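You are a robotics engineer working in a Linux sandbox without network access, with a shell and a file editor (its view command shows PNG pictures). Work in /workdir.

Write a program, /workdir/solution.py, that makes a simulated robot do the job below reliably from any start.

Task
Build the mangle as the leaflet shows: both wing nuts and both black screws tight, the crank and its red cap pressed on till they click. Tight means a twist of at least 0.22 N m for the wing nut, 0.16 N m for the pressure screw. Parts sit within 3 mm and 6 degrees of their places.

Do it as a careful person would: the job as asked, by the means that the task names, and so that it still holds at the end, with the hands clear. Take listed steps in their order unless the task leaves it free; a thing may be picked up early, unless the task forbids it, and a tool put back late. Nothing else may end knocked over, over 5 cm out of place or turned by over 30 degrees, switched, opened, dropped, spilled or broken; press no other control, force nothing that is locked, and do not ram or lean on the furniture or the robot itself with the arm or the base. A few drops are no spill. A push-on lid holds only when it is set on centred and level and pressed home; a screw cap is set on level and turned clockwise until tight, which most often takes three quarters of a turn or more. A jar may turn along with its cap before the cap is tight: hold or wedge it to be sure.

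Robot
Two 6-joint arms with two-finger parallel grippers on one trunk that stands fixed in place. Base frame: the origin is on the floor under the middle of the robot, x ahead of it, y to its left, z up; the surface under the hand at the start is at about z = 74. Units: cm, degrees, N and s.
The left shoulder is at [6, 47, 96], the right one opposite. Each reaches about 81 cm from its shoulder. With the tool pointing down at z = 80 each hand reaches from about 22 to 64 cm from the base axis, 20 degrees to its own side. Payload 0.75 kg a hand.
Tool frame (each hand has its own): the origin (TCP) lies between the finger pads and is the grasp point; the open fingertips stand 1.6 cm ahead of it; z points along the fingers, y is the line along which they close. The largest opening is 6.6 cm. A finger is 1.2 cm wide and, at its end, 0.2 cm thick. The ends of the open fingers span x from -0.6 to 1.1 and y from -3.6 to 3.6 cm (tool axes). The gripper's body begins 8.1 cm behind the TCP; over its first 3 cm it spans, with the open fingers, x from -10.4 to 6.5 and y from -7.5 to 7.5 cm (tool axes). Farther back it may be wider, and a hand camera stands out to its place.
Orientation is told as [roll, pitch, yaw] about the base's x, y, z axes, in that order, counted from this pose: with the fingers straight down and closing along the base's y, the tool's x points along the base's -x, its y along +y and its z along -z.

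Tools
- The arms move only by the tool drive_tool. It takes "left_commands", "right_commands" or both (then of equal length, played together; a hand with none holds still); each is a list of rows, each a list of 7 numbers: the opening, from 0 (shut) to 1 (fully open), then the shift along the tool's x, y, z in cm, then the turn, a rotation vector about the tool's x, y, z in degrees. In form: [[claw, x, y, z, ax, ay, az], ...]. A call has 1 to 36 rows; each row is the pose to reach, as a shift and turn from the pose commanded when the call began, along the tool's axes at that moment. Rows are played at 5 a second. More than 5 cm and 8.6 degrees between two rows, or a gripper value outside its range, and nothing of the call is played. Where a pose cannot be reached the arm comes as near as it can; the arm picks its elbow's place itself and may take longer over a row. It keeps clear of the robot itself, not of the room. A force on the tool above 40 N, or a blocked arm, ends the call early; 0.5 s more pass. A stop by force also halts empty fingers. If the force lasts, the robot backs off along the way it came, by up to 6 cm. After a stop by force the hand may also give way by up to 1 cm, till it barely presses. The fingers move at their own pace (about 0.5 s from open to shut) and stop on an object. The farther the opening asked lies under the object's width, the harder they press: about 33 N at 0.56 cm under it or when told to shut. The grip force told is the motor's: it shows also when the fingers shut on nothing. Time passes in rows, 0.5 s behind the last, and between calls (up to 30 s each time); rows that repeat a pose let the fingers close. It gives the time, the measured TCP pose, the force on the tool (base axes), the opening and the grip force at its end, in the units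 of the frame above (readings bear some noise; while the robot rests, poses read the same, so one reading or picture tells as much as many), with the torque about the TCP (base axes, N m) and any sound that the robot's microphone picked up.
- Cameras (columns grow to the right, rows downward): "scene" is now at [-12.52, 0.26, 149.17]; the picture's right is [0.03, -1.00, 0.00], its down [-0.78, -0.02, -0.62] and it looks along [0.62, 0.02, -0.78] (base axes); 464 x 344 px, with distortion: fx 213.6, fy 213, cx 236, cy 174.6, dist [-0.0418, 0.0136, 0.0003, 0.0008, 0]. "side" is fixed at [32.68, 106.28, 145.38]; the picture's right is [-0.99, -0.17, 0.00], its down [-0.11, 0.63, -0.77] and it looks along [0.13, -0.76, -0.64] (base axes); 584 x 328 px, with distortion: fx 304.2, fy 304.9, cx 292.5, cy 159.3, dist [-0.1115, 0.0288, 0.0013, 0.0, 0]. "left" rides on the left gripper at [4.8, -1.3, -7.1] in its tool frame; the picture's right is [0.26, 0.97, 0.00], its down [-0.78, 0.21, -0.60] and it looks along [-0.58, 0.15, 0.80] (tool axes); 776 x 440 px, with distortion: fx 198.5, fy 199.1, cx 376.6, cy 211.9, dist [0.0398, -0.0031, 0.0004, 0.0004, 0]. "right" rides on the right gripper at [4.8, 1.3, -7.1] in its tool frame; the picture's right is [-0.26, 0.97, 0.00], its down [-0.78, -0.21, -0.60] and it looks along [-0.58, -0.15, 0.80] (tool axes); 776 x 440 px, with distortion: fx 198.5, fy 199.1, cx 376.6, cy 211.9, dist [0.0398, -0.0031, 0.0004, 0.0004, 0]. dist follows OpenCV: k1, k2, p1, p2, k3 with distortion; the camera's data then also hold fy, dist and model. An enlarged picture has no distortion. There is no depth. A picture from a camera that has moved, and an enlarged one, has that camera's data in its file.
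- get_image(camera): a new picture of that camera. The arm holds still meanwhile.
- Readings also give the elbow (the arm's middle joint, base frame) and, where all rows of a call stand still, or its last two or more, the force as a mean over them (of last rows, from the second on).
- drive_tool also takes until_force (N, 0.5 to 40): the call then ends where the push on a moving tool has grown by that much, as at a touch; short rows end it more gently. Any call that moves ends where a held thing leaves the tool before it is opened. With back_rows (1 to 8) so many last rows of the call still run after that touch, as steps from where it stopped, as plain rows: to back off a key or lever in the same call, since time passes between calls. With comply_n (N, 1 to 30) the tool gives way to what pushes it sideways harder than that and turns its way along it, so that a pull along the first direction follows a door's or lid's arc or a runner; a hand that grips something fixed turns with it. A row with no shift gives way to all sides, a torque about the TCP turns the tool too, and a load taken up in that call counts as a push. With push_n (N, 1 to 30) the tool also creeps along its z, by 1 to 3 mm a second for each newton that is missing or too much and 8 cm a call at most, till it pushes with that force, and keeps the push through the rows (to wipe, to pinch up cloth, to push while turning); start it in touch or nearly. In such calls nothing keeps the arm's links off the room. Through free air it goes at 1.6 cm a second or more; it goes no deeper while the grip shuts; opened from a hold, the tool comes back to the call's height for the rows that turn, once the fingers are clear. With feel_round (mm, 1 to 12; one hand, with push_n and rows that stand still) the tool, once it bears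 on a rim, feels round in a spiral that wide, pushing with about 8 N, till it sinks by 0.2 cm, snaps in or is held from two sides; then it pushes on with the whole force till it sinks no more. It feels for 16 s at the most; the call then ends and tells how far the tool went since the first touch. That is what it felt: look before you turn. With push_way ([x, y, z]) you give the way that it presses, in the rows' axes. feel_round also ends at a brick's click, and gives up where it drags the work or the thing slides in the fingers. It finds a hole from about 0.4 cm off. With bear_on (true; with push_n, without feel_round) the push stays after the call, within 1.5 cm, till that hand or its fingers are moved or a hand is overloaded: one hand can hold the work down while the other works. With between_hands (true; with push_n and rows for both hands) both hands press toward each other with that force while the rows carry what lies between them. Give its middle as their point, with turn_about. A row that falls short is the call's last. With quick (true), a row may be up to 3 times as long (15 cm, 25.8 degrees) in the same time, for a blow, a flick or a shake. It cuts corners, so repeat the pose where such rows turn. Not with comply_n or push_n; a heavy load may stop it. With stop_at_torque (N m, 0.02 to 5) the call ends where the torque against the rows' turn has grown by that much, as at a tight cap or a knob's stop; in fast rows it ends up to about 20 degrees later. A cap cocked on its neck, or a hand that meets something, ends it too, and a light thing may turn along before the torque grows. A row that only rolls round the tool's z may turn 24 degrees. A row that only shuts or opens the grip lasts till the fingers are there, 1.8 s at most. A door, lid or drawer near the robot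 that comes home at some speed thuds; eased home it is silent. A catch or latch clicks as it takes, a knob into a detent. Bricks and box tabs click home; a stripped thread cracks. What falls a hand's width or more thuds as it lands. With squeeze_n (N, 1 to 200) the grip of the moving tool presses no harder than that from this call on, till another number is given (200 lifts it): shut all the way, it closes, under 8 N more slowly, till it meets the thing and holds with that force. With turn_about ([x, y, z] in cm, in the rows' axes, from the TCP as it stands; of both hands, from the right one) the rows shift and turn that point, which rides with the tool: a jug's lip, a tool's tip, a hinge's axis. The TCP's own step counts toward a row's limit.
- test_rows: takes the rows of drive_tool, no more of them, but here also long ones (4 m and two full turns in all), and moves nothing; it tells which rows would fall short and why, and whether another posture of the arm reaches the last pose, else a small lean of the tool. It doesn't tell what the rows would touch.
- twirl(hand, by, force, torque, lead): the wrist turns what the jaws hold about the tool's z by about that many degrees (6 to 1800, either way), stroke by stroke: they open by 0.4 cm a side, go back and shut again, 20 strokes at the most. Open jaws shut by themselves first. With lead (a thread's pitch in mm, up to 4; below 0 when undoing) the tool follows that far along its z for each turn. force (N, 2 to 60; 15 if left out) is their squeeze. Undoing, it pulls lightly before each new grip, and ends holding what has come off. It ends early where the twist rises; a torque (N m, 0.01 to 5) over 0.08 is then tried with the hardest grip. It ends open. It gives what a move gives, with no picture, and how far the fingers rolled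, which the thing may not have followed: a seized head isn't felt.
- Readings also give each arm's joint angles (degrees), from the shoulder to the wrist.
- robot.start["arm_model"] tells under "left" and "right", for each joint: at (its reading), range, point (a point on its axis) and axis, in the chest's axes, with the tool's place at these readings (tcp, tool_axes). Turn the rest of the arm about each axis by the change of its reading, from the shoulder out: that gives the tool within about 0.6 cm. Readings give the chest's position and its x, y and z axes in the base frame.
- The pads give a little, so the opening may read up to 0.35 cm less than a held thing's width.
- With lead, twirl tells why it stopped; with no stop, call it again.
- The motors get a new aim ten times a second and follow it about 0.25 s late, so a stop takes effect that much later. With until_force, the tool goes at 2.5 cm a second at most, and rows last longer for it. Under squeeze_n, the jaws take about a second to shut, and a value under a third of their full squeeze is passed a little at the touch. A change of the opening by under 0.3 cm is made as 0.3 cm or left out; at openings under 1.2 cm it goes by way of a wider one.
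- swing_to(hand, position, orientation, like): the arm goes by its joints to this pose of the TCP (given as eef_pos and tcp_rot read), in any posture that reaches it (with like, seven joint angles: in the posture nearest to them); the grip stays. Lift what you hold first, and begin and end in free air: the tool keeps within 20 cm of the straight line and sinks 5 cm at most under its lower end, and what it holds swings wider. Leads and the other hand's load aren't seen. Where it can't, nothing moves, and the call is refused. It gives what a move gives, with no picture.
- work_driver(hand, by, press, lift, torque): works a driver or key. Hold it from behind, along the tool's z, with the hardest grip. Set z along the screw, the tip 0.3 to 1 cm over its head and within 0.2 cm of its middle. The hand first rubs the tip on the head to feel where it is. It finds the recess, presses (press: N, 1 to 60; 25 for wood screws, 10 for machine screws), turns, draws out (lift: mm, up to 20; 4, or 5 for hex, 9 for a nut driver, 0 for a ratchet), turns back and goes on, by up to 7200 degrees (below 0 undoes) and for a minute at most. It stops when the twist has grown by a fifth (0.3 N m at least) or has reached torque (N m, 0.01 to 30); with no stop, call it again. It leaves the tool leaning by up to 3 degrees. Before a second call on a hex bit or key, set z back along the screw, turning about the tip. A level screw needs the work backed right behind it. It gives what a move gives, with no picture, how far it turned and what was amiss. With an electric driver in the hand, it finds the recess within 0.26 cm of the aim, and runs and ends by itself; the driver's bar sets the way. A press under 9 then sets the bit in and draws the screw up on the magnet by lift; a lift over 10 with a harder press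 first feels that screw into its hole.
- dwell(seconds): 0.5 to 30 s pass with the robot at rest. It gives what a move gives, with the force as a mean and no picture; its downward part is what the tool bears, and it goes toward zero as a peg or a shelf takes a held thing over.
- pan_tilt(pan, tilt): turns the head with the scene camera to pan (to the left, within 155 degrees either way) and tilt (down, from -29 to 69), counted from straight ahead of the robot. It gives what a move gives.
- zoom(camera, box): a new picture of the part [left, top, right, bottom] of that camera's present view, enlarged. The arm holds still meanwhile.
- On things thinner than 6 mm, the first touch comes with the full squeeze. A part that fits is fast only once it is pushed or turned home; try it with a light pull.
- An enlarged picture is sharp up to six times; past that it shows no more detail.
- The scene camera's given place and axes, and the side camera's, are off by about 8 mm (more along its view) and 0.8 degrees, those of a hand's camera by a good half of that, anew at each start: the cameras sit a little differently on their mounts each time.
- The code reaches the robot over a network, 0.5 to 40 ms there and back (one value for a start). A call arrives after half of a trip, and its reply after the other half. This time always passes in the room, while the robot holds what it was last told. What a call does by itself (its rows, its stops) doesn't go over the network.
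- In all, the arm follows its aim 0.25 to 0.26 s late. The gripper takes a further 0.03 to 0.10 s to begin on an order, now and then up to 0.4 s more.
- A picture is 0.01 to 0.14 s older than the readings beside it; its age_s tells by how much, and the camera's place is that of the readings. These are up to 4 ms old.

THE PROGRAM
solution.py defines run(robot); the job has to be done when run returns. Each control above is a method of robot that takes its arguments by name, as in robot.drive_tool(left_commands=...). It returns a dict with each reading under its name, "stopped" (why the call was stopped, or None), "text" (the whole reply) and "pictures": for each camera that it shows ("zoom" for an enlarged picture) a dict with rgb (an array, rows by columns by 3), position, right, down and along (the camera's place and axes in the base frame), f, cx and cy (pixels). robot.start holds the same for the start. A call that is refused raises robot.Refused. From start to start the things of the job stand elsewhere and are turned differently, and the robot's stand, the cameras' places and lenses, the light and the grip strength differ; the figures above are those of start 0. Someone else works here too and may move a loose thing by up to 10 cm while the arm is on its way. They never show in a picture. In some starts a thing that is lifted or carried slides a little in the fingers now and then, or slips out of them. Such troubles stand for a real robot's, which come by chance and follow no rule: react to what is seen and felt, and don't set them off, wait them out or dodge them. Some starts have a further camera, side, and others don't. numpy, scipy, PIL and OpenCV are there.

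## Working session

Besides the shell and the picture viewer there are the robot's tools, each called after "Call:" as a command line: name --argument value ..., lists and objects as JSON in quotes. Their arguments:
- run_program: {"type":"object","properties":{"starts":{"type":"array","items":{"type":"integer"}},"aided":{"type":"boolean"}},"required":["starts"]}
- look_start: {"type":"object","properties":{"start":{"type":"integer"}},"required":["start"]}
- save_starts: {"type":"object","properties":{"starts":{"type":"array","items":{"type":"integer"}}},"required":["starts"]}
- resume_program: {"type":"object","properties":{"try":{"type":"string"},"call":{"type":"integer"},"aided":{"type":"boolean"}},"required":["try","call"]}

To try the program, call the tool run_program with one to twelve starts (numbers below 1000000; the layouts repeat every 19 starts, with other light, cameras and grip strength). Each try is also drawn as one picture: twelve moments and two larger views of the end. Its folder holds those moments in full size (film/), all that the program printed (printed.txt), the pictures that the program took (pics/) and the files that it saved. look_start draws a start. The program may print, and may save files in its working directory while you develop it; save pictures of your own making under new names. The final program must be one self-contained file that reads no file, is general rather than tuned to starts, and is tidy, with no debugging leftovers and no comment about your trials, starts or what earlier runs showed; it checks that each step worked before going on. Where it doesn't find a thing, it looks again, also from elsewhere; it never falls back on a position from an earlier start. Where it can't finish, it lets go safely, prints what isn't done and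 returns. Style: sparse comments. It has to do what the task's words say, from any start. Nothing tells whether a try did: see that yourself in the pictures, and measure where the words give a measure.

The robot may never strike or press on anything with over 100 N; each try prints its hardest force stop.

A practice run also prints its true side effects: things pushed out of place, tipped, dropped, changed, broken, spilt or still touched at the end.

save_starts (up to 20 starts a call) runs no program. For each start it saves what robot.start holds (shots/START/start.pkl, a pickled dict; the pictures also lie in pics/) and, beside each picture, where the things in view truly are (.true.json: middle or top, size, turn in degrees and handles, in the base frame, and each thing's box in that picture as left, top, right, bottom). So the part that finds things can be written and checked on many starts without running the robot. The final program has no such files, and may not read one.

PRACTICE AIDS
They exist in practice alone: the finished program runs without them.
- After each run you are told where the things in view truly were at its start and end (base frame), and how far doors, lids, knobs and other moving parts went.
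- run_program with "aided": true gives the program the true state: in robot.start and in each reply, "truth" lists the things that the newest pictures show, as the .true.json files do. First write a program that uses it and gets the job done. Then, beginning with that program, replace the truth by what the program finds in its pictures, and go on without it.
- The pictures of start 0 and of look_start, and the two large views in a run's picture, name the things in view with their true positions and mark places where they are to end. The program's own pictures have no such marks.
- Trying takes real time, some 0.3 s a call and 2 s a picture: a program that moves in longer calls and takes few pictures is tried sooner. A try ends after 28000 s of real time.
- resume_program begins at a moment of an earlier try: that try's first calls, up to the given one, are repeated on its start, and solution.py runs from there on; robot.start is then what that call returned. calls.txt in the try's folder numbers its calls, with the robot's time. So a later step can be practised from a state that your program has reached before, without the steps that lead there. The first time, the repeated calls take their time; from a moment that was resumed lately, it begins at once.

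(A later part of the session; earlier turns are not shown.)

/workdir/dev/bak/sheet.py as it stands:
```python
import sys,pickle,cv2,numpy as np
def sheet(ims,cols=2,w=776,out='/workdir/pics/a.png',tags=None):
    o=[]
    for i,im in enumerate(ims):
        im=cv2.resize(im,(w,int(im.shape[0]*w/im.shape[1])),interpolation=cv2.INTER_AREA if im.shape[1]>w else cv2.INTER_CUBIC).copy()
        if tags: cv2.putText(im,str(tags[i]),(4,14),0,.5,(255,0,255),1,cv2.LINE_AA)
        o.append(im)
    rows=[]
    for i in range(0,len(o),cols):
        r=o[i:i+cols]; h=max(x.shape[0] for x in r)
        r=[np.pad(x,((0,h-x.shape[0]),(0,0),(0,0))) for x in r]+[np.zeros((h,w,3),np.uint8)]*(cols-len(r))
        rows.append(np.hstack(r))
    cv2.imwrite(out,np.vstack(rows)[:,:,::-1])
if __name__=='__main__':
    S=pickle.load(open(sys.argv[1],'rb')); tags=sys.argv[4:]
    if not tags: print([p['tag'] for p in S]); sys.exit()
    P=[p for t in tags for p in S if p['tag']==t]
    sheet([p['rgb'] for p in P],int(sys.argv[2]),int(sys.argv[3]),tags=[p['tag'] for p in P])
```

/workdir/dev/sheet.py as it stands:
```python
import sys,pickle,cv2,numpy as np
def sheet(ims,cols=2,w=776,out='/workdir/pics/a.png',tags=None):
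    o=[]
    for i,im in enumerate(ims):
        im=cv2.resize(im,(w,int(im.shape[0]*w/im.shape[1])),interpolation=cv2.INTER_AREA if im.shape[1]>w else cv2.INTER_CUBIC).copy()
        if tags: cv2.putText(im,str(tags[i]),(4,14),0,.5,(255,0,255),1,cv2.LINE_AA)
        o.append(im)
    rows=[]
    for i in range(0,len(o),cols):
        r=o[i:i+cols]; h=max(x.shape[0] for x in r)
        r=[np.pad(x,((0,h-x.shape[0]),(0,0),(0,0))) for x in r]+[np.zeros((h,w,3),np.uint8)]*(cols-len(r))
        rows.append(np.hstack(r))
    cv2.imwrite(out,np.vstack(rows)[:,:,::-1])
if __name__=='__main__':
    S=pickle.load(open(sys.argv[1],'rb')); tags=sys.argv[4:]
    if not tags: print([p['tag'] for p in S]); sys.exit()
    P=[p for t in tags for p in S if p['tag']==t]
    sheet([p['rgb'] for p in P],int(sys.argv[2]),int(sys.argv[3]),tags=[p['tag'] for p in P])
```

Call:
run_program --starts '[0,3,4,7,9,14]' --aided true

```text
start 0: the program ran to its end; ended at 450 s after 332 calls; force stops 0; side effects: none; picture: runs/075_start0/film.png
truly, at the start (base frame, cm): mangle frame middle [55.0, 18.3, 83.8], turned -76.0 degrees; drip pan middle [63.8, -14.0, 75.0], turned -63.0 degrees; drive roller middle [44.7, 38.4, 76.8], turned -92.0 degrees; pressure roller middle [43.5, 46.1, 76.8], turned -92.0 degrees; top bar middle [35.6, 16.8, 75.3], turned -96.0 degrees; brass bearing middle [32.2, 0.1, 75.1], turned -85.0 degrees; sliding bearing middle [40.4, 1.4, 75.7], turned -98.0 degrees; coil spring middle [39.9, -11.9, 75.4], turned -96.0 degrees; spring button middle [34.6, -12.5, 74.7], turned -92.0 degrees; feed board middle [62.6, 56.1, 74.5], turned 6.0 degrees; brass bearing middle [31.9, -5.5, 75.1], turned -104.0 degrees; sliding bearing middle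 [38.6, -5.5, 75.7], turned -114.0 degrees; coil spring middle [36.9, -17.0, 75.4], turned -90.0 degrees; spring button middle [44.0, -24.0, 74.7], turned -64.0 degrees; feed board middle [48.4, 67.7, 74.5], turned -2.0 degrees; wing nut middle [46.4, -0.5, 75.0], turned -2.0 degrees
truly, at the end (base frame, cm): mangle frame middle [41.3, 18.8, 83.8], turned -93.0 degrees; drip pan middle [41.2, 18.9, 76.6], turned -93.0 degrees; drive roller middle [41.1, 17.2, 80.4], turned 177.0 degrees; pressure roller middle [41.5, 18.7, 84.3], turned 177.0 degrees; top bar middle [45.8, 79.6, 75.3], turned 0.0 degrees; brass bearing middle [41.9, 29.3, 79.7], turned -93.0 degrees; sliding bearing middle [40.4, 1.4, 75.7], turned -98.0 degrees; coil spring middle [39.9, -11.9, 75.4], turned -96.0 degrees; spring button middle [34.6, -12.5, 74.7], turned -92.0 degrees; feed board middle [36.0, 18.8, 82.2], turned -93.0 degrees; brass bearing middle [40.6, 8.3, 79.7], turned -93.0 degrees; sliding bearing middle [38.6, -5.5, 75.7], turned -114.0 degrees; coil spring middle [36.9, -17.0, 75.4], turned -90.0 degrees; spring button middle [44.0, -24.0, 74.7], turned -64.0 degrees; feed board middle [47.0, 18.4, 81.7], turned 87.0 degrees; wing nut middle [46.4, -0.5, 75.0], turned -2.0 degrees
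The board is hard to see at its seat, and lies nowhere else.
real 418 cpu 45 MB 336

start 3: the program ran to its end; ended at 601 s after 431 calls; force stops 1, the hardest at 40 N; side effects: none; picture: runs/075_start3/film.png
truly, at the start (base frame, cm): mangle frame middle [47.1, 16.1, 83.8], turned -86.0 degrees; drip pan middle [54.2, -18.2, 75.0], turned -91.0 degrees; drive roller middle [45.2, 35.1, 76.8], turned -90.0 degrees; pressure roller middle [43.8, 42.7, 76.8], turned -90.0 degrees; top bar middle [28.8, 18.6, 75.3], turned -90.0 degrees; brass bearing middle [28.5, -1.1, 75.1], turned -116.0 degrees; sliding bearing middle [35.3, -3.8, 75.7], turned -97.0 degrees; coil spring middle [33.9, -17.3, 75.4], turned -64.0 degrees; spring button middle [24.4, -17.7, 74.7], turned -75.0 degrees; feed board middle [48.0, 51.3, 74.5], turned -2.0 degrees; brass bearing middle [28.2, -7.7, 75.1], turned -85.0 degrees; sliding bearing middle [35.5, -9.5, 75.7], turned -72.0 degrees; coil spring middle [29.4, -16.3, 75.4], turned -67.0 degrees; spring button middle [30.3, -26.8, 74.7], turned -63.0 degrees; feed board middle [52.5, 64.6, 74.5], turned -18.0 degrees; wing nut middle [40.1, 0.6, 75.0], turned -9.0 degrees
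truly, at the end (base frame, cm): mangle frame middle [37.2, 16.4, 83.8], turned -97.0 degrees; drip pan middle [37.1, 16.5, 76.6], turned -97.0 degrees; drive roller middle [37.0, 15.0, 80.4], turned 173.0 degrees; pressure roller middle [37.4, 16.3, 84.3], turned 172.0 degrees; top bar middle [34.7, 67.1, 75.3], turned 60.0 degrees; brass bearing middle [38.5, 26.8, 79.7], turned -97.0 degrees; sliding bearing middle [35.3, -3.8, 75.7], turned -97.0 degrees; coil spring middle [33.9, -17.3, 75.4], turned -64.0 degrees; spring button middle [24.4, -17.7, 74.7], turned -75.0 degrees; feed board middle [42.9, 15.7, 81.7], turned 83.0 degrees; brass bearing middle [35.8, 6.1, 79.7], turned -97.0 degrees; sliding bearing middle [35.5, -9.5, 75.7], turned -72.0 degrees; coil spring middle [29.4, -16.3, 75.4], turned -67.0 degrees; spring button middle [30.3, -26.8, 74.7], turned -63.0 degrees; feed board middle [31.6, 17.1, 81.7], turned -97.0 degrees; wing nut middle [40.1, 0.6, 75.0], turned -9.0 degrees
 "/workdir/dev/hands.py", line 717, in regain
    raise Trouble(f'lost the {thing.name}')
world.Trouble: lost the board

real 533 cpu 51 MB 345

start 4: the program ran to its end; ended at 401 s after 284 calls; force stops 0; side effects: none; picture: runs/075_start4/film.png
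truly, at the start (base frame, cm): mangle frame middle [54.4, 21.8, 83.8], turned -94.0 degrees; drip pan middle [64.5, -14.8, 75.0], turned -90.0 degrees; drive roller middle [53.2, 40.0, 76.8], turned -95.0 degrees; pressure roller middle [52.3, 47.7, 76.8], turned -95.0 degrees; top bar middle [36.6, 20.3, 75.3], turned -84.0 degrees; brass bearing middle [32.1, 2.5, 75.1], turned -102.0 degrees; sliding bearing middle [37.9, 3.7, 75.7], turned -82.0 degrees; coil spring middle [44.6, -7.9, 75.4], turned -87.0 degrees; spring button middle [34.3, -8.2, 74.7], turned -63.0 degrees; feed board middle [47.1, 56.3, 74.5], turned -3.0 degrees; brass bearing middle [32.7, -2.7, 75.1], turned -77.0 degrees; sliding bearing middle [39.5, -1.2, 75.7], turned -90.0 degrees; coil spring middle [40.1, -13.5, 75.4], turned -98.0 degrees; spring button middle [35.7, -12.8, 74.7], turned -68.0 degrees; feed board middle [47.9, 67.3, 74.5], turned 11.0 degrees; wing nut middle [48.8, 0.0, 75.0], turned -18.0 degrees
truly, at the end (base frame, cm): mangle frame middle [39.3, 22.0, 83.8], turned -91.0 degrees; drip pan middle [39.2, 22.1, 76.6], turned -91.0 degrees; drive roller middle [39.3, 20.8, 80.4], turned 179.0 degrees; pressure roller middle [39.4, 21.8, 84.3], turned 179.0 degrees; top bar middle [43.7, 78.3, 75.3], turned 15.0 degrees; brass bearing middle [39.5, 32.6, 79.7], turned -91.0 degrees; sliding bearing middle [37.9, 3.7, 75.7], turned -82.0 degrees; coil spring middle [44.6, -7.9, 75.4], turned -87.0 degrees; spring button middle [34.3, -8.2, 74.7], turned -63.0 degrees; feed board middle [50.2, 28.3, 75.4], turned 82.0 degrees; brass bearing middle [39.0, 11.5, 79.7], turned -91.0 degrees; sliding bearing middle [39.5, -1.2, 75.7], turned -90.0 degrees; coil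 spring middle [40.1, -13.5, 75.4], turned -98.0 degrees; spring button middle [35.7, -12.8, 74.7], turned -68.0 degrees; feed board middle [47.9, 67.3, 74.5], turned 11.0 degrees; wing nut middle [48.8, 0.0, 75.0], turned -18.0 degrees
", line 563, in persist
    raise Trouble(f'could not {what} the {thing.name}')
world.Trouble: could not move the board

real 370 cpu 38 MB 325

start 7: the program ran to its end; ended at 854 s after 577 calls; force stops 0; side effects: none; picture: runs/075_start7/film.png
truly, at the start (base frame, cm): mangle frame middle [55.6, 11.3, 83.8], turned -84.0 degrees; drip pan middle [60.5, -25.6, 75.0], turned -69.0 degrees; drive roller middle [49.0, 30.0, 76.8], turned -87.0 degrees; pressure roller middle [47.2, 37.5, 76.8], turned -87.0 degrees; top bar middle [37.2, 9.9, 75.3], turned -98.0 degrees; brass bearing middle [30.8, -8.0, 75.1], turned -77.0 degrees; sliding bearing middle [37.1, -5.9, 75.7], turned -81.0 degrees; coil spring middle [41.3, -15.5, 75.4], turned -124.0 degrees; spring button middle [35.0, -22.1, 74.7], turned -85.0 degrees; feed board middle [42.8, 45.6, 74.5], turned 2.0 degrees; brass bearing middle [32.4, -13.3, 75.1], turned -98.0 degrees; sliding bearing middle [49.2, -4.6, 75.7], turned -92.0 degrees; coil spring middle [31.1, -23.0, 75.4], turned -106.0 degrees; spring button middle [31.9, -29.7, 74.7], turned -78.0 degrees; feed board middle [54.0, 59.1, 74.5], turned -18.0 degrees; wing nut middle [41.2, -10.9, 75.0], turned -10.0 degrees
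truly, at the end (base frame, cm): mangle frame middle [36.3, 12.5, 83.8], turned -102.0 degrees; drip pan middle [36.2, 12.6, 76.6], turned -102.0 degrees; drive roller middle [35.9, 11.3, 80.4], turned 168.0 degrees; pressure roller middle [36.5, 12.6, 84.3], turned 168.0 degrees; top bar middle [48.3, 69.4, 75.3], turned 0.0 degrees; brass bearing middle [38.4, 22.9, 79.7], turned 78.0 degrees; sliding bearing middle [37.1, -5.9, 75.7], turned -81.0 degrees; coil spring middle [41.3, -15.5, 75.4], turned -124.0 degrees; spring button middle [35.0, -22.1, 74.7], turned -85.0 degrees; feed board middle [41.9, 11.4, 81.7], turned 78.0 degrees; brass bearing middle [34.1, 2.3, 79.7], turned 78.0 degrees; sliding bearing middle [49.2, -4.6, 75.7], turned -92.0 degrees; coil spring middle [31.1, -23.0, 75.4], turned -106.0 degrees; spring button middle [31.9, -29.7, 74.7], turned -78.0 degrees; feed board middle [36.1, 27.7, 84.7], turned -66.0 degrees; wing nut middle [41.2, -10.9, 75.0], turned -10.0 degrees
 "/workdir/dev/hands.py", line 717, in regain
    raise Trouble(f'lost the {thing.name}')
world.Trouble: lost the board

real 782 cpu 87 MB 340

start 9: the program ran to its end; ended at 755 s after 499 calls; force stops 0; side effects: none; picture: runs/075_start9/film.png
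truly, at the start (base frame, cm): mangle frame middle [57.5, 31.0, 83.8], turned -84.0 degrees; drip pan middle [62.7, -3.0, 75.0], turned -89.0 degrees; drive roller middle [49.1, 50.0, 76.8], turned -85.0 degrees; pressure roller middle [46.9, 57.4, 76.8], turned -85.0 degrees; top bar middle [39.2, 30.4, 75.3], turned -80.0 degrees; brass bearing middle [29.6, 12.1, 75.1], turned -88.0 degrees; sliding bearing middle [35.6, 12.6, 75.7], turned -76.0 degrees; coil spring middle [37.6, -2.6, 75.4], turned -107.0 degrees; spring button middle [30.0, 0.7, 74.7], turned -66.0 degrees; feed board middle [47.4, 65.8, 74.5], turned -1.0 degrees; brass bearing middle [33.7, 8.0, 75.1], turned -85.0 degrees; sliding bearing middle [41.2, 5.0, 75.7], turned -97.0 degrees; coil spring middle [51.3, -2.3, 75.4], turned -110.0 degrees; spring button middle [32.5, -9.3, 74.7], turned -77.0 degrees; feed board middle [50.5, 79.3, 74.5], turned 29.0 degrees; wing nut middle [51.5, 10.0, 75.0], turned 11.0 degrees
truly, at the end (base frame, cm): mangle frame middle [42.9, 31.7, 83.8], turned -100.0 degrees; drip pan middle [42.8, 31.8, 76.6], turned -100.0 degrees; drive roller middle [42.7, 30.1, 80.4], turned 170.0 degrees; pressure roller middle [43.0, 31.6, 84.3], turned 171.0 degrees; top bar middle [40.2, 83.6, 75.3], turned 44.0 degrees; brass bearing middle [44.6, 42.0, 79.7], turned -100.0 degrees; sliding bearing middle [35.6, 12.6, 75.7], turned -76.0 degrees; coil spring middle [37.6, -2.6, 75.4], turned -107.0 degrees; spring button middle [30.0, 0.7, 74.7], turned -66.0 degrees; feed board middle [48.4, 30.7, 81.7], turned 80.0 degrees; brass bearing middle [41.1, 21.2, 79.7], turned -100.0 degrees; sliding bearing middle [41.2, 5.0, 75.7], turned -97.0 degrees; coil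 spring middle [51.3, -2.3, 75.4], turned -110.0 degrees; spring button middle [32.5, -9.3, 74.7], turned -77.0 degrees; feed board middle [50.5, 79.3, 74.5], turned 29.0 degrees; wing nut middle [51.5, 10.0, 75.0], turned 11.0 degrees
ds.py", line 622, in drag
    raise Trouble(f'no way to move the {thing.name}')
world.Trouble: no way to move the board

real 655 cpu 64 MB 326

start 14: the program ran to its end; ended at 880 s after 592 calls; force stops 0; side effects: none; picture: runs/075_start14/film.png
truly, at the start (base frame, cm): mangle frame middle [53.1, 31.8, 83.8], turned -89.0 degrees; drip pan middle [59.8, -4.3, 75.0], turned -95.0 degrees; drive roller middle [48.5, 50.2, 76.8], turned -91.0 degrees; pressure roller middle [47.3, 57.9, 76.8], turned -91.0 degrees; top bar middle [32.7, 34.0, 75.3], turned -88.0 degrees; brass bearing middle [36.3, 18.4, 75.1], turned -85.0 degrees; sliding bearing middle [48.1, 15.3, 75.7], turned -91.0 degrees; coil spring middle [41.1, 2.0, 75.4], turned -96.0 degrees; spring button middle [35.7, -1.7, 74.7], turned -100.0 degrees; feed board middle [45.2, 67.1, 74.5], turned -1.0 degrees; brass bearing middle [30.5, 8.6, 75.1], turned -70.0 degrees; sliding bearing middle [46.7, 1.0, 75.7], turned -106.0 degrees; coil spring middle [36.9, -6.0, 75.4], turned -76.0 degrees; spring button middle [28.8, -8.3, 74.7], turned -92.0 degrees; feed board middle [57.4, 78.0, 74.5], turned -8.0 degrees; wing nut middle [46.4, 10.9, 75.0], turned 10.0 degrees
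truly, at the end (base frame, cm): mangle frame middle [36.1, 31.0, 83.8], turned -91.0 degrees; drip pan middle [36.0, 31.1, 76.6], turned 89.0 degrees; drive roller middle [36.1, 29.8, 80.4], turned 179.0 degrees; pressure roller middle [36.3, 31.1, 84.3], turned 179.0 degrees; top bar middle [39.6, 83.6, 75.3], turned 45.0 degrees; brass bearing middle [35.9, 20.6, 79.7], turned -91.0 degrees; sliding bearing middle [48.1, 15.3, 75.7], turned -91.0 degrees; coil spring middle [41.1, 2.0, 75.4], turned -96.0 degrees; spring button middle [35.7, -1.7, 74.7], turned -100.0 degrees; feed board middle [41.8, 30.9, 81.7], turned 89.0 degrees; brass bearing middle [36.3, 41.6, 79.7], turned -91.0 degrees; sliding bearing middle [46.7, 1.0, 75.7], turned -106.0 degrees; coil spring middle [36.9, -6.0, 75.4], turned -76.0 degrees; spring button middle [28.8, -8.3, 74.7], turned -92.0 degrees; feed board middle [30.5, 31.2, 81.7], turned -91.0 degrees; wing nut middle [46.4, 10.9, 75.0], turned 10.0 degrees
real 779 cpu 71 MB 325
```

```bash
cd /workdir/dev; cat > bl <<'E'
#!/bin/bash
# bl RUN FROM : recovery-related lines only
./lg $1 "$2" | grep -v "locate\|feed\|lower\|truth\|stack\|settle \[[^o]*$\|holds\|spot board 0.[6-9]\|^  *hands.py\|^  *job.py\|line [0-9]*, in" | sed 's/drive_tool stopped=//; s/ heard=None//; s/\] \[(.*)\]/]/; s/miss \[[^]]*\]//; s/the held thing left.*//' | awk '{k=$0; sub(/<[0-9]*>/,"",k)} k!=p{print} {p=k}' | cut -c1-${3:-115}
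E
chmod +x bl; for s in 0 3 4; do echo == $s; ./bl 075_start$s "saved put_rollers" | head -34; done; ls ../runs/075_start0/film | tail -4
```

```text
== 0
[250 340s] === saved put_rollers at call 250
[250 340s] fetch board lean 0 height 0.0
 [266] INJECTED: 
[269 373s] note Bump()
[269 373s] back off
[286 385s] inspect board 0.70 n 416 off [-0.27 -0.18 -0.14] [-1.24 -0.1 0.91] of [0.7] <63>
[286 385s] seated board 0.70 off 0.37
[286 385s] fetch board lean 0 height 0.0
 [302] INJECTED: 
[307 418s] inspect board 0.09 n 266 off [-0.13 0.46 -0.1 ] [-0.78 2.51 0.57] of [0.09] <69>
[307 418s] seated board 0.09 off 0.00
[309 418s] inspect board 0.08 n 267 off [-0.11 0.47 -0.29] [-1.35 1.65 0.52] of [0.08 0.11 0.14] <71>
[309 418s] seated board 0.08 off 0.00
[309 418s] recover board near [34.76 19.13 74. ]
[312 421s] search board 0.00 [34.76 19.13 74. ] [-0. 0. 1.]
[314 425s] search board 0.00 [34.76 19.13 74. ] [-0. 0. 1.]
[330 445s] search board 0.00 [40.02 40.35 74. ] [0. 0. 1.]
[332 450s] search board 0.00 [40.02 40.35 74. ] [0. 0. 1.]
[332 450s] === saved put_boards at call 332
== 3
[278 367s] === saved put_rollers at call 278
[278 367s] fetch board lean 0 height 0.0
 [293] INJECTED: 
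[293 394s] recover board near [49.16 20.76 74. ]
[296 399s] search board 0.60 [50.03 20.33 74.97] [-0. 0. -1.]
[300 406s] search board 0.68 [49.68 19.53 74.97] [-0. 0. -1.] <59>
[302 410s] side None [(0.76, 117), (0.8, 105)] <61>
[304 414s] side -77.87094478886173 [(0.14, 344), (0.12, 317)] <62>
[304 414s] search perch [49.78 19.89 75.49] [-0.01 0.25 -0.97] <63>
[304 414s] overturn left [56.5 31.5 74. ]
[325 449s] search board 0.89 [56.75 31.41 74.97] [-0. 0. -1.] <66>
[327 452s] side None [(0.49, 138), (0.82, 128)] <68>
[329 454s] side None [(0.38, 279), (0.86, 255)] <69>
[329 454s] overturn left [58. 37.5 74. ]
[350 489s] search board 0.88 [58.05 37.91 74. ] [0. 0. 1.] <72>
[352 492s] side None [(0.8, 154), (0.32, 126)] <74>
[354 493s] side None [(0.83, 165), (0.4, 153)] <75>
[354 493s] fetch board lean 0 height 0.0
[382 530s] inspect board 0.82 n 253 off [-0.02 0.01 0.01] [-0.26 -0.09 0.17] of [0.82] <83>
[382 530s] seated board 0.82 off 0.04
[382 530s] fetch board lean 0 height 0.0
 [399] INJECTED: 
 [400] stopped in row 1 (left hand): the force on the tool passed its limit at 40 N (the readings are from after th
[400 556s] note Bump()
[400 556s] back off
[404 559s] recover board near [27.23 17.55 74. ]
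[407 562s] search board 0.00 [27.23 17.55 74. ] [-0. 0. 1.]
[409 566s] search board 0.00 [27.23 17.55 74. ] [-0. 0. 1.]
[425 584s] search board 0.00 [37.64 34.07 74. ] [-0. -0. 1.]
[427 589s] search board 0.00 [37.64 34.07 74. ] [-0. -0. 1.]
[429 594s] search board 0.00 [37.64 34.07 74. ] [-0. -0. 1.]
world.Lost
world.Trouble: lost the board
== 4
[243 314s] === saved put_rollers at call 243
[243 314s] fetch board lean 0 height 0.0
 [255] INJECTED: 
[255 338s] recover board near [50.97 28.61 74. ]
[258 343s] search board 0.62 [51.18 28.89 74.97] [-0. 0. -1.]
[262 350s] search board 0.75 [51.02 28.33 74. ] [0. 0. 1.] <54>
[264 354s] side -66.60861622056706 [(0.23, 229), (0.23, 214)] <56>
[266 359s] side None [(0.74, 119), (0.78, 107)] <57>
[266 359s] search perch [51.11 28.35 75.42] [-0.02 0.26 -0.97] <58>
[266 359s] overturn left [37. 49.5 74. ]
[268 364s] overturn left [37. 49.5 74. ]
[270 365s] overturn left [37. 49.5 74. ]
[272 367s] overturn left [37. 49.5 74. ]
[274 374s] overturn left [37. 49.5 74. ]
[276 380s] overturn left [37. 49.5 74. ]
[278 387s] overturn left [37. 49.5 74. ]
[280 388s] overturn left [37. 49.5 74. ]
world.Trouble: could not move the board
08_258s.png
09_318s.png
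10_373s.png
11_450s.png
```

```bash
cd /workdir/dev; for s in 7 9; do echo == $s; ./bl 075_start$s "saved put_rollers" | grep -v "^.[0-9]* [0-9]*s. side" | tail -22; done; echo; ./bl 075_start14 "saved put_rollers" | grep "drag\|INJ\|shift\|overturn\|seated"; python - <<'E'
import cv2,glob
from sheet import sheet
ims=[cv2.imread('/workdir/runs/075_start0/dbg/69.jpg')[:,:,::-1]]
for s in (0,7,9):
    im=cv2.imread(f'/workdir/runs/075_start{s}/film.png')[:,:,::-1]; print(im.shape)
    h,w=im.shape[:2]; ims.append(im[int(h*.52):,:w//2])
sheet(ims,2,700)
E
```

```text
== 7
[496 704s] drag board left [5.36 -4.5 0. ] 0 lean 40 [0.36 0.77 -0.41] f [-7.5 6. 6.7]
[501 712s] search board 0.00 [56.07 15.1 74.97] [0. 0. -1.] [] <103>
[501 712s] recover board near [56.07 15.1 74. ]
[503 716s] search board 0.00 [56.07 15.1 74. ] [0. 0. 1.]
[505 720s] search board 0.27 [43.63 14.22 76.67] [-0. 0. -1.]
[509 728s] search board 0.00 [43.63 14.22 76.67] [-0. 0. -1.] [] <105>
[525 748s] search board 0.00 [65.58 80.31 75.7 ] [-0. -0. 1.]
[527 752s] search board 0.30 [39.79 29.23 75.7 ] [0. 0. 1.]
[531 761s] search board 0.36 [47.92 26.08 75.7 ] [-0. -0. 1.] <107>
[535 774s] search perch [47.92 26.08 76.67] [0. -0. -1.] <111>
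[538 783s] drag board left [-7. 0. 0.] 0 lean 40 [1.47 1.45 0.07] f [5.3 11. 7.3]
[543 794s] search board 0.00 [42.32 26.08 76.67] [0. -0. -1.] [] <112>
[543 794s] recover board near [42.32 26.08 74. ]
[545 799s] search board 0.31 [42.68 24.4 75.7 ] [0. -0. 1.]
[549 807s] search board 0.00 [42.68 24.4 75.7 ] [0. -0. 1.] [] <114>
[551 810s] search board 0.31 [34. 36.15 74. ] [-0. 0. 1.]
[555 820s] search board 0.00 [34. 36.15 74. ] [-0. 0. 1.] [] <116>
[571 837s] search board 0.00 [42.51 30.16 75.7 ] [0. -0. 1.]
[573 842s] search board 0.00 [42.51 30.16 75.7 ] [0. -0. 1.]
[575 848s] search board 0.00 [42.51 30.16 75.7 ] [0. -0. 1.]
world.Lost
world.Trouble: lost the board
== 9
[408 566s] overturn left [31. 57. 74.]
[428 606s] back off
[429 607s] search board 0.88 [31.17 57.46 74. ] [-0. 0. 1.] <87>
[433 617s] fetch board lean 0 height 0.0
 [450] stopped in row 2 (left hand): 
[455 653s] inspect board 0.84 n 302 off [0.04 -0.17 -0.91] [13.16 -0.53 0.46] of [0.84] <95>
[455 653s] seated board 0.84 off 1.90
[457 653s] inspect board 0.83 n 302 off [0.04 -0.17 -0.92] [13.15 -0.52 0.46] of [0.83 0.86 0.86] <97>
[457 653s] seated board 0.83 off 1.90
[461 661s] drag board left [6.58 -2.39 0. ] 0 lean 0 [-0.05 0.09 -0.75] f [-4. 1.5 -0.2]
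[466 668s] search board 0.61 [54.96 26.67 74. ] [0. 0. 1.] <98>
[470 680s] search perch [54.96 26.67 74.97] [-0. 0. -1.] <102>
[473 690s] drag board left [5.36 4.5 0. ] 0 lean 0 [-0.1 0.06 -0.97] f [-5. 1. 0.9]
[478 696s] search board 0.56 [55.93 26.3 74.97] [-0. 0. -1.] <103>
[484 715s] shift board by left to [31. 57.] 90 lean 0 tilt 180 to 180 span 5.8 5.8
[486 718s] spot weak 0.00
[486 718s] spot board 0.00 edges 0.00 <107>
[486 718s] recover board near [55.93 26.3 74. ]
[488 722s] search board 0.60 [51.66 30.04 74. ] [-0. 0. 1.]
[492 728s] search board 0.57 [51.57 30.72 74. ] [0. 0. 1.] <108>
[497 744s] search perch [51.57 30.72 74.97] [-0. 0. -1.] <112>
world.Trouble: no way to move the board

 [381] INJECTED: 
[393 553s] overturn left [55. 33. 74.]
[408 592s] overturn left [55. 33. 74.]
[411 604s] overturn left [55. 33. 74.]
[439 649s] shift board by left to [55. 32.] -75 lean 12 tilt 180 to 180 span 5.8 5.8
[454 671s] overturn left [55. 31.5 74. ]
[475 705s] overturn left [55. 31.5 74. ]
[527 789s] seated board 0.60 off 0.17
[527 789s] shift board by left to [50. 75.] 45 lean 12 tilt 0 to 0 span 5.8 5.8
[548 820s] shift board by left to [50. 75.] 45 lean 0 tilt 0 to 0 span 5.8 5.8
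[592 880s] seated board 0.64 off 0.17
(1000, 1280, 3)
(1000, 1280, 3)
(1000, 1280, 3)
```

View /workdir/pics/a.png

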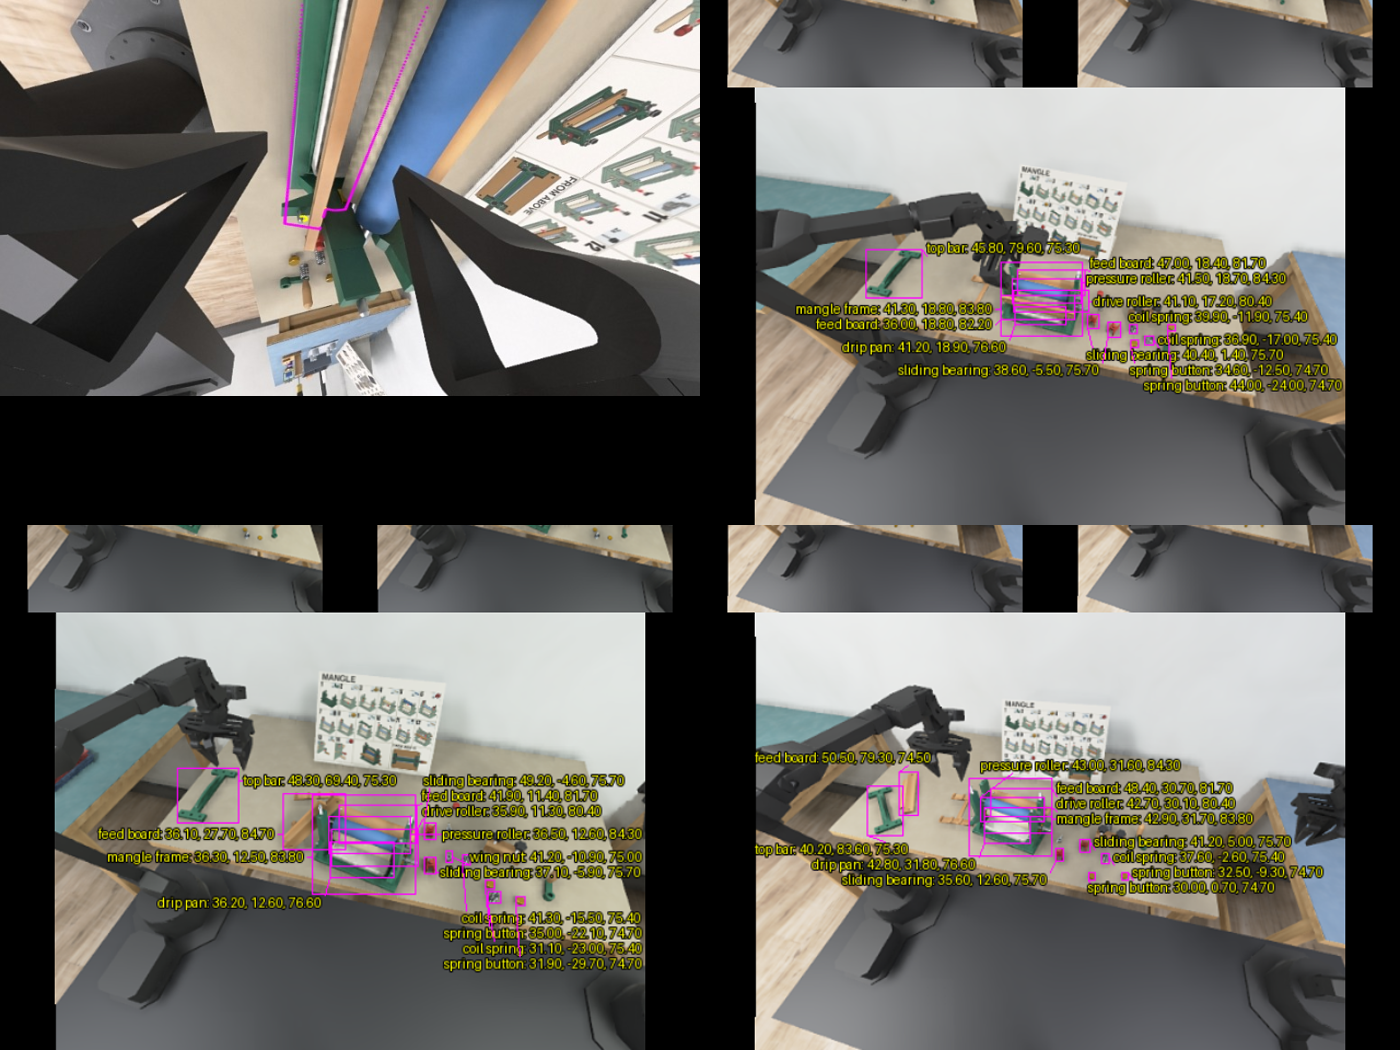

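```bash
cd /workdir/dev; ./lg 075_start14 "381\]" | grep -v "locate\|feed\|lower\|truth\|stack\|settle \[[^o]*$" | sed 's/\] \[(.*)\]/]/' | awk '{k=$0; sub(/<[0-9]*>/,"",k)} k!=p{print} {p=k}' | sed -n '2,36p' | cut -c1-140;  ./lg 075_start9 "433 617" | head -14 | cut -c1-150
```

```text
[381 526s] recover board near [47.41 36.31 74. ]
[384 531s] search board 0.56 [49.14 35.17 74. ] [0. -0. 1.]
[388 537s] search board 0.76 [49.4 34.53 74. ] [0. 0. 1.] <74>
[390 542s] side -70.06463876739186 [(0.18, 390), (0.19, 375)] <76>
[393 553s] side 48.00784816846117 [(0.11, 87), (0.07, 80)] <77>
[393 553s] search perch [49.4 34.53 74.97] [-0. 0. -1.] <78>
[393 553s] overturn left [55. 33. 74.]
[396 564s] spot board 0.44 edges 0.28 <79>
[396 564s] recover board near [49.4 34.53 74. ]
[399 570s] search board 0.61 [49.11 34.34 74.97] [-0. 0. -1.]
[403 576s] search board 0.74 [49.14 35.37 74. ] [-0. 0. 1.] <80>
[405 582s] side -70.37584369888201 [(0.09, 334), (0.1, 311)] <82>
[408 592s] side 47.69664323697096 [(0.35, 63), (0.38, 57)] <83>
[408 592s] search perch [49.14 35.37 74.97] [0. 0. -1.] <84>
[408 592s] overturn left [55. 33. 74.]
[411 604s] spot board 0.45 edges 0.30 <85>
[411 604s] overturn left [55. 33. 74.]
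[413 607s] spot board 0.48 edges 0.33 <86>
[426 627s] holds board 0.35 [-0.01 0.02 -0.02 0.19 2.4 0.29] 0.39 [-0.08 0.01 -0.09 1.21 2.84 -0.77] <87>
[435 642s] search board 0.92 [55.72 34.21 74.97] [-0. 0. -1.] <88>
[437 647s] side None [(0.35, 154), (0.86, 141)] <90>
[439 649s] side None [(0.32, 293), (0.86, 281)] <91>
[439 649s] shift board by left to [55. 32.] -75 lean 12 tilt 180 to 180 span 5.8 5.8
[441 654s] spot board 0.89 edges 0.83 <92>
[450 667s] holds board 0.75 [-0. 0. 0.01 0.13 0.13 -0.72] 0.76 [-0.15 -0.01 -0. -0.32 0.38 -0.87] <93>
[454 671s] overturn left [55. 31.5 74. ]
[456 675s] spot board 0.80 edges 0.77 <94>
 [463] drive_tool stopped=stopped in row 2 (left hand): the held thing left the tool; the commanded pose is now the measured one heard=None
[463 683s] recover board near [52.08 41.16 74. ]
[467 690s] search board 0.79 [54.84 31.74 74.97] [-0. 0. -1.]
[471 697s] search board 0.89 [54.78 31.7 74. ] [0. -0. 1.] <95>
[473 701s] side -44.30920342733869 [(0.68, 335), (0.81, 316)] <97>
[475 705s] side None [(0.64, 324), (0.88, 306)] <98>
[475 705s] overturn left [55. 31.5 74. ]
[477 710s] spot board 0.88 edges 0.84 <99>
[433 617s] side -120.77566320940562 [(0.85, 293), (0.67, 272)] <89>
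[433 617s] fetch board lean 0 height 0.0
[435 622s] locate 0.45 n 427 fix [0.16 0.04 -0.01 -0.01 -0. -0.1 ] <90>
[438 631s] spot board 0.83 edges 0.81 <91>
[444 637s] take board left miss [0.02 -0.05 -0.09 0.49 -0.13 0.14] opening 5.71 settle [0.1, 0.16, 0.08]
[448 647s] locate 0.46 n 98 fix [0.16 0.03 -0.01 -0.01 -0.01 -0.1 ] <92>
[448 647s] holds board 0.83 [0. -0.01 0.15 -0.19 0.53 -0.37] 0.86 [0.2 -0.02 0.17 -0.36 0.08 -0.27] <93>
 [450] drive_tool stopped=stopped in row 2 (left hand): the held thing left the tool; the commanded pose is now the measured one heard=None
[454 653s] locate 0.50 n 195 fix [0. 0. 0. -0. 0. 0.] <94>
[455 653s] inspect board 0.84 n 302 off [0.04 -0.17 -0.91] [13.16 -0.53 0.46] of [0.84] <95>
[455 653s] truth feed board off [0.04 0.22 0.17] yaw 80.0 tilt 0
[455 653s] stack frame [42.9, 31.7, 83.8] -100.0 | drip pan -0.08 -0.12 2.60 t0 | drive roller 1.61 0.08 6.40 t90 | pressure rolle 0.08 0.12 10.30 t90
[455 653s] seated board 0.84 off 1.90
[456 653s] locate 0.51 n 196 fix [0. 0. 0. -0. -0. -0.] <96>
```

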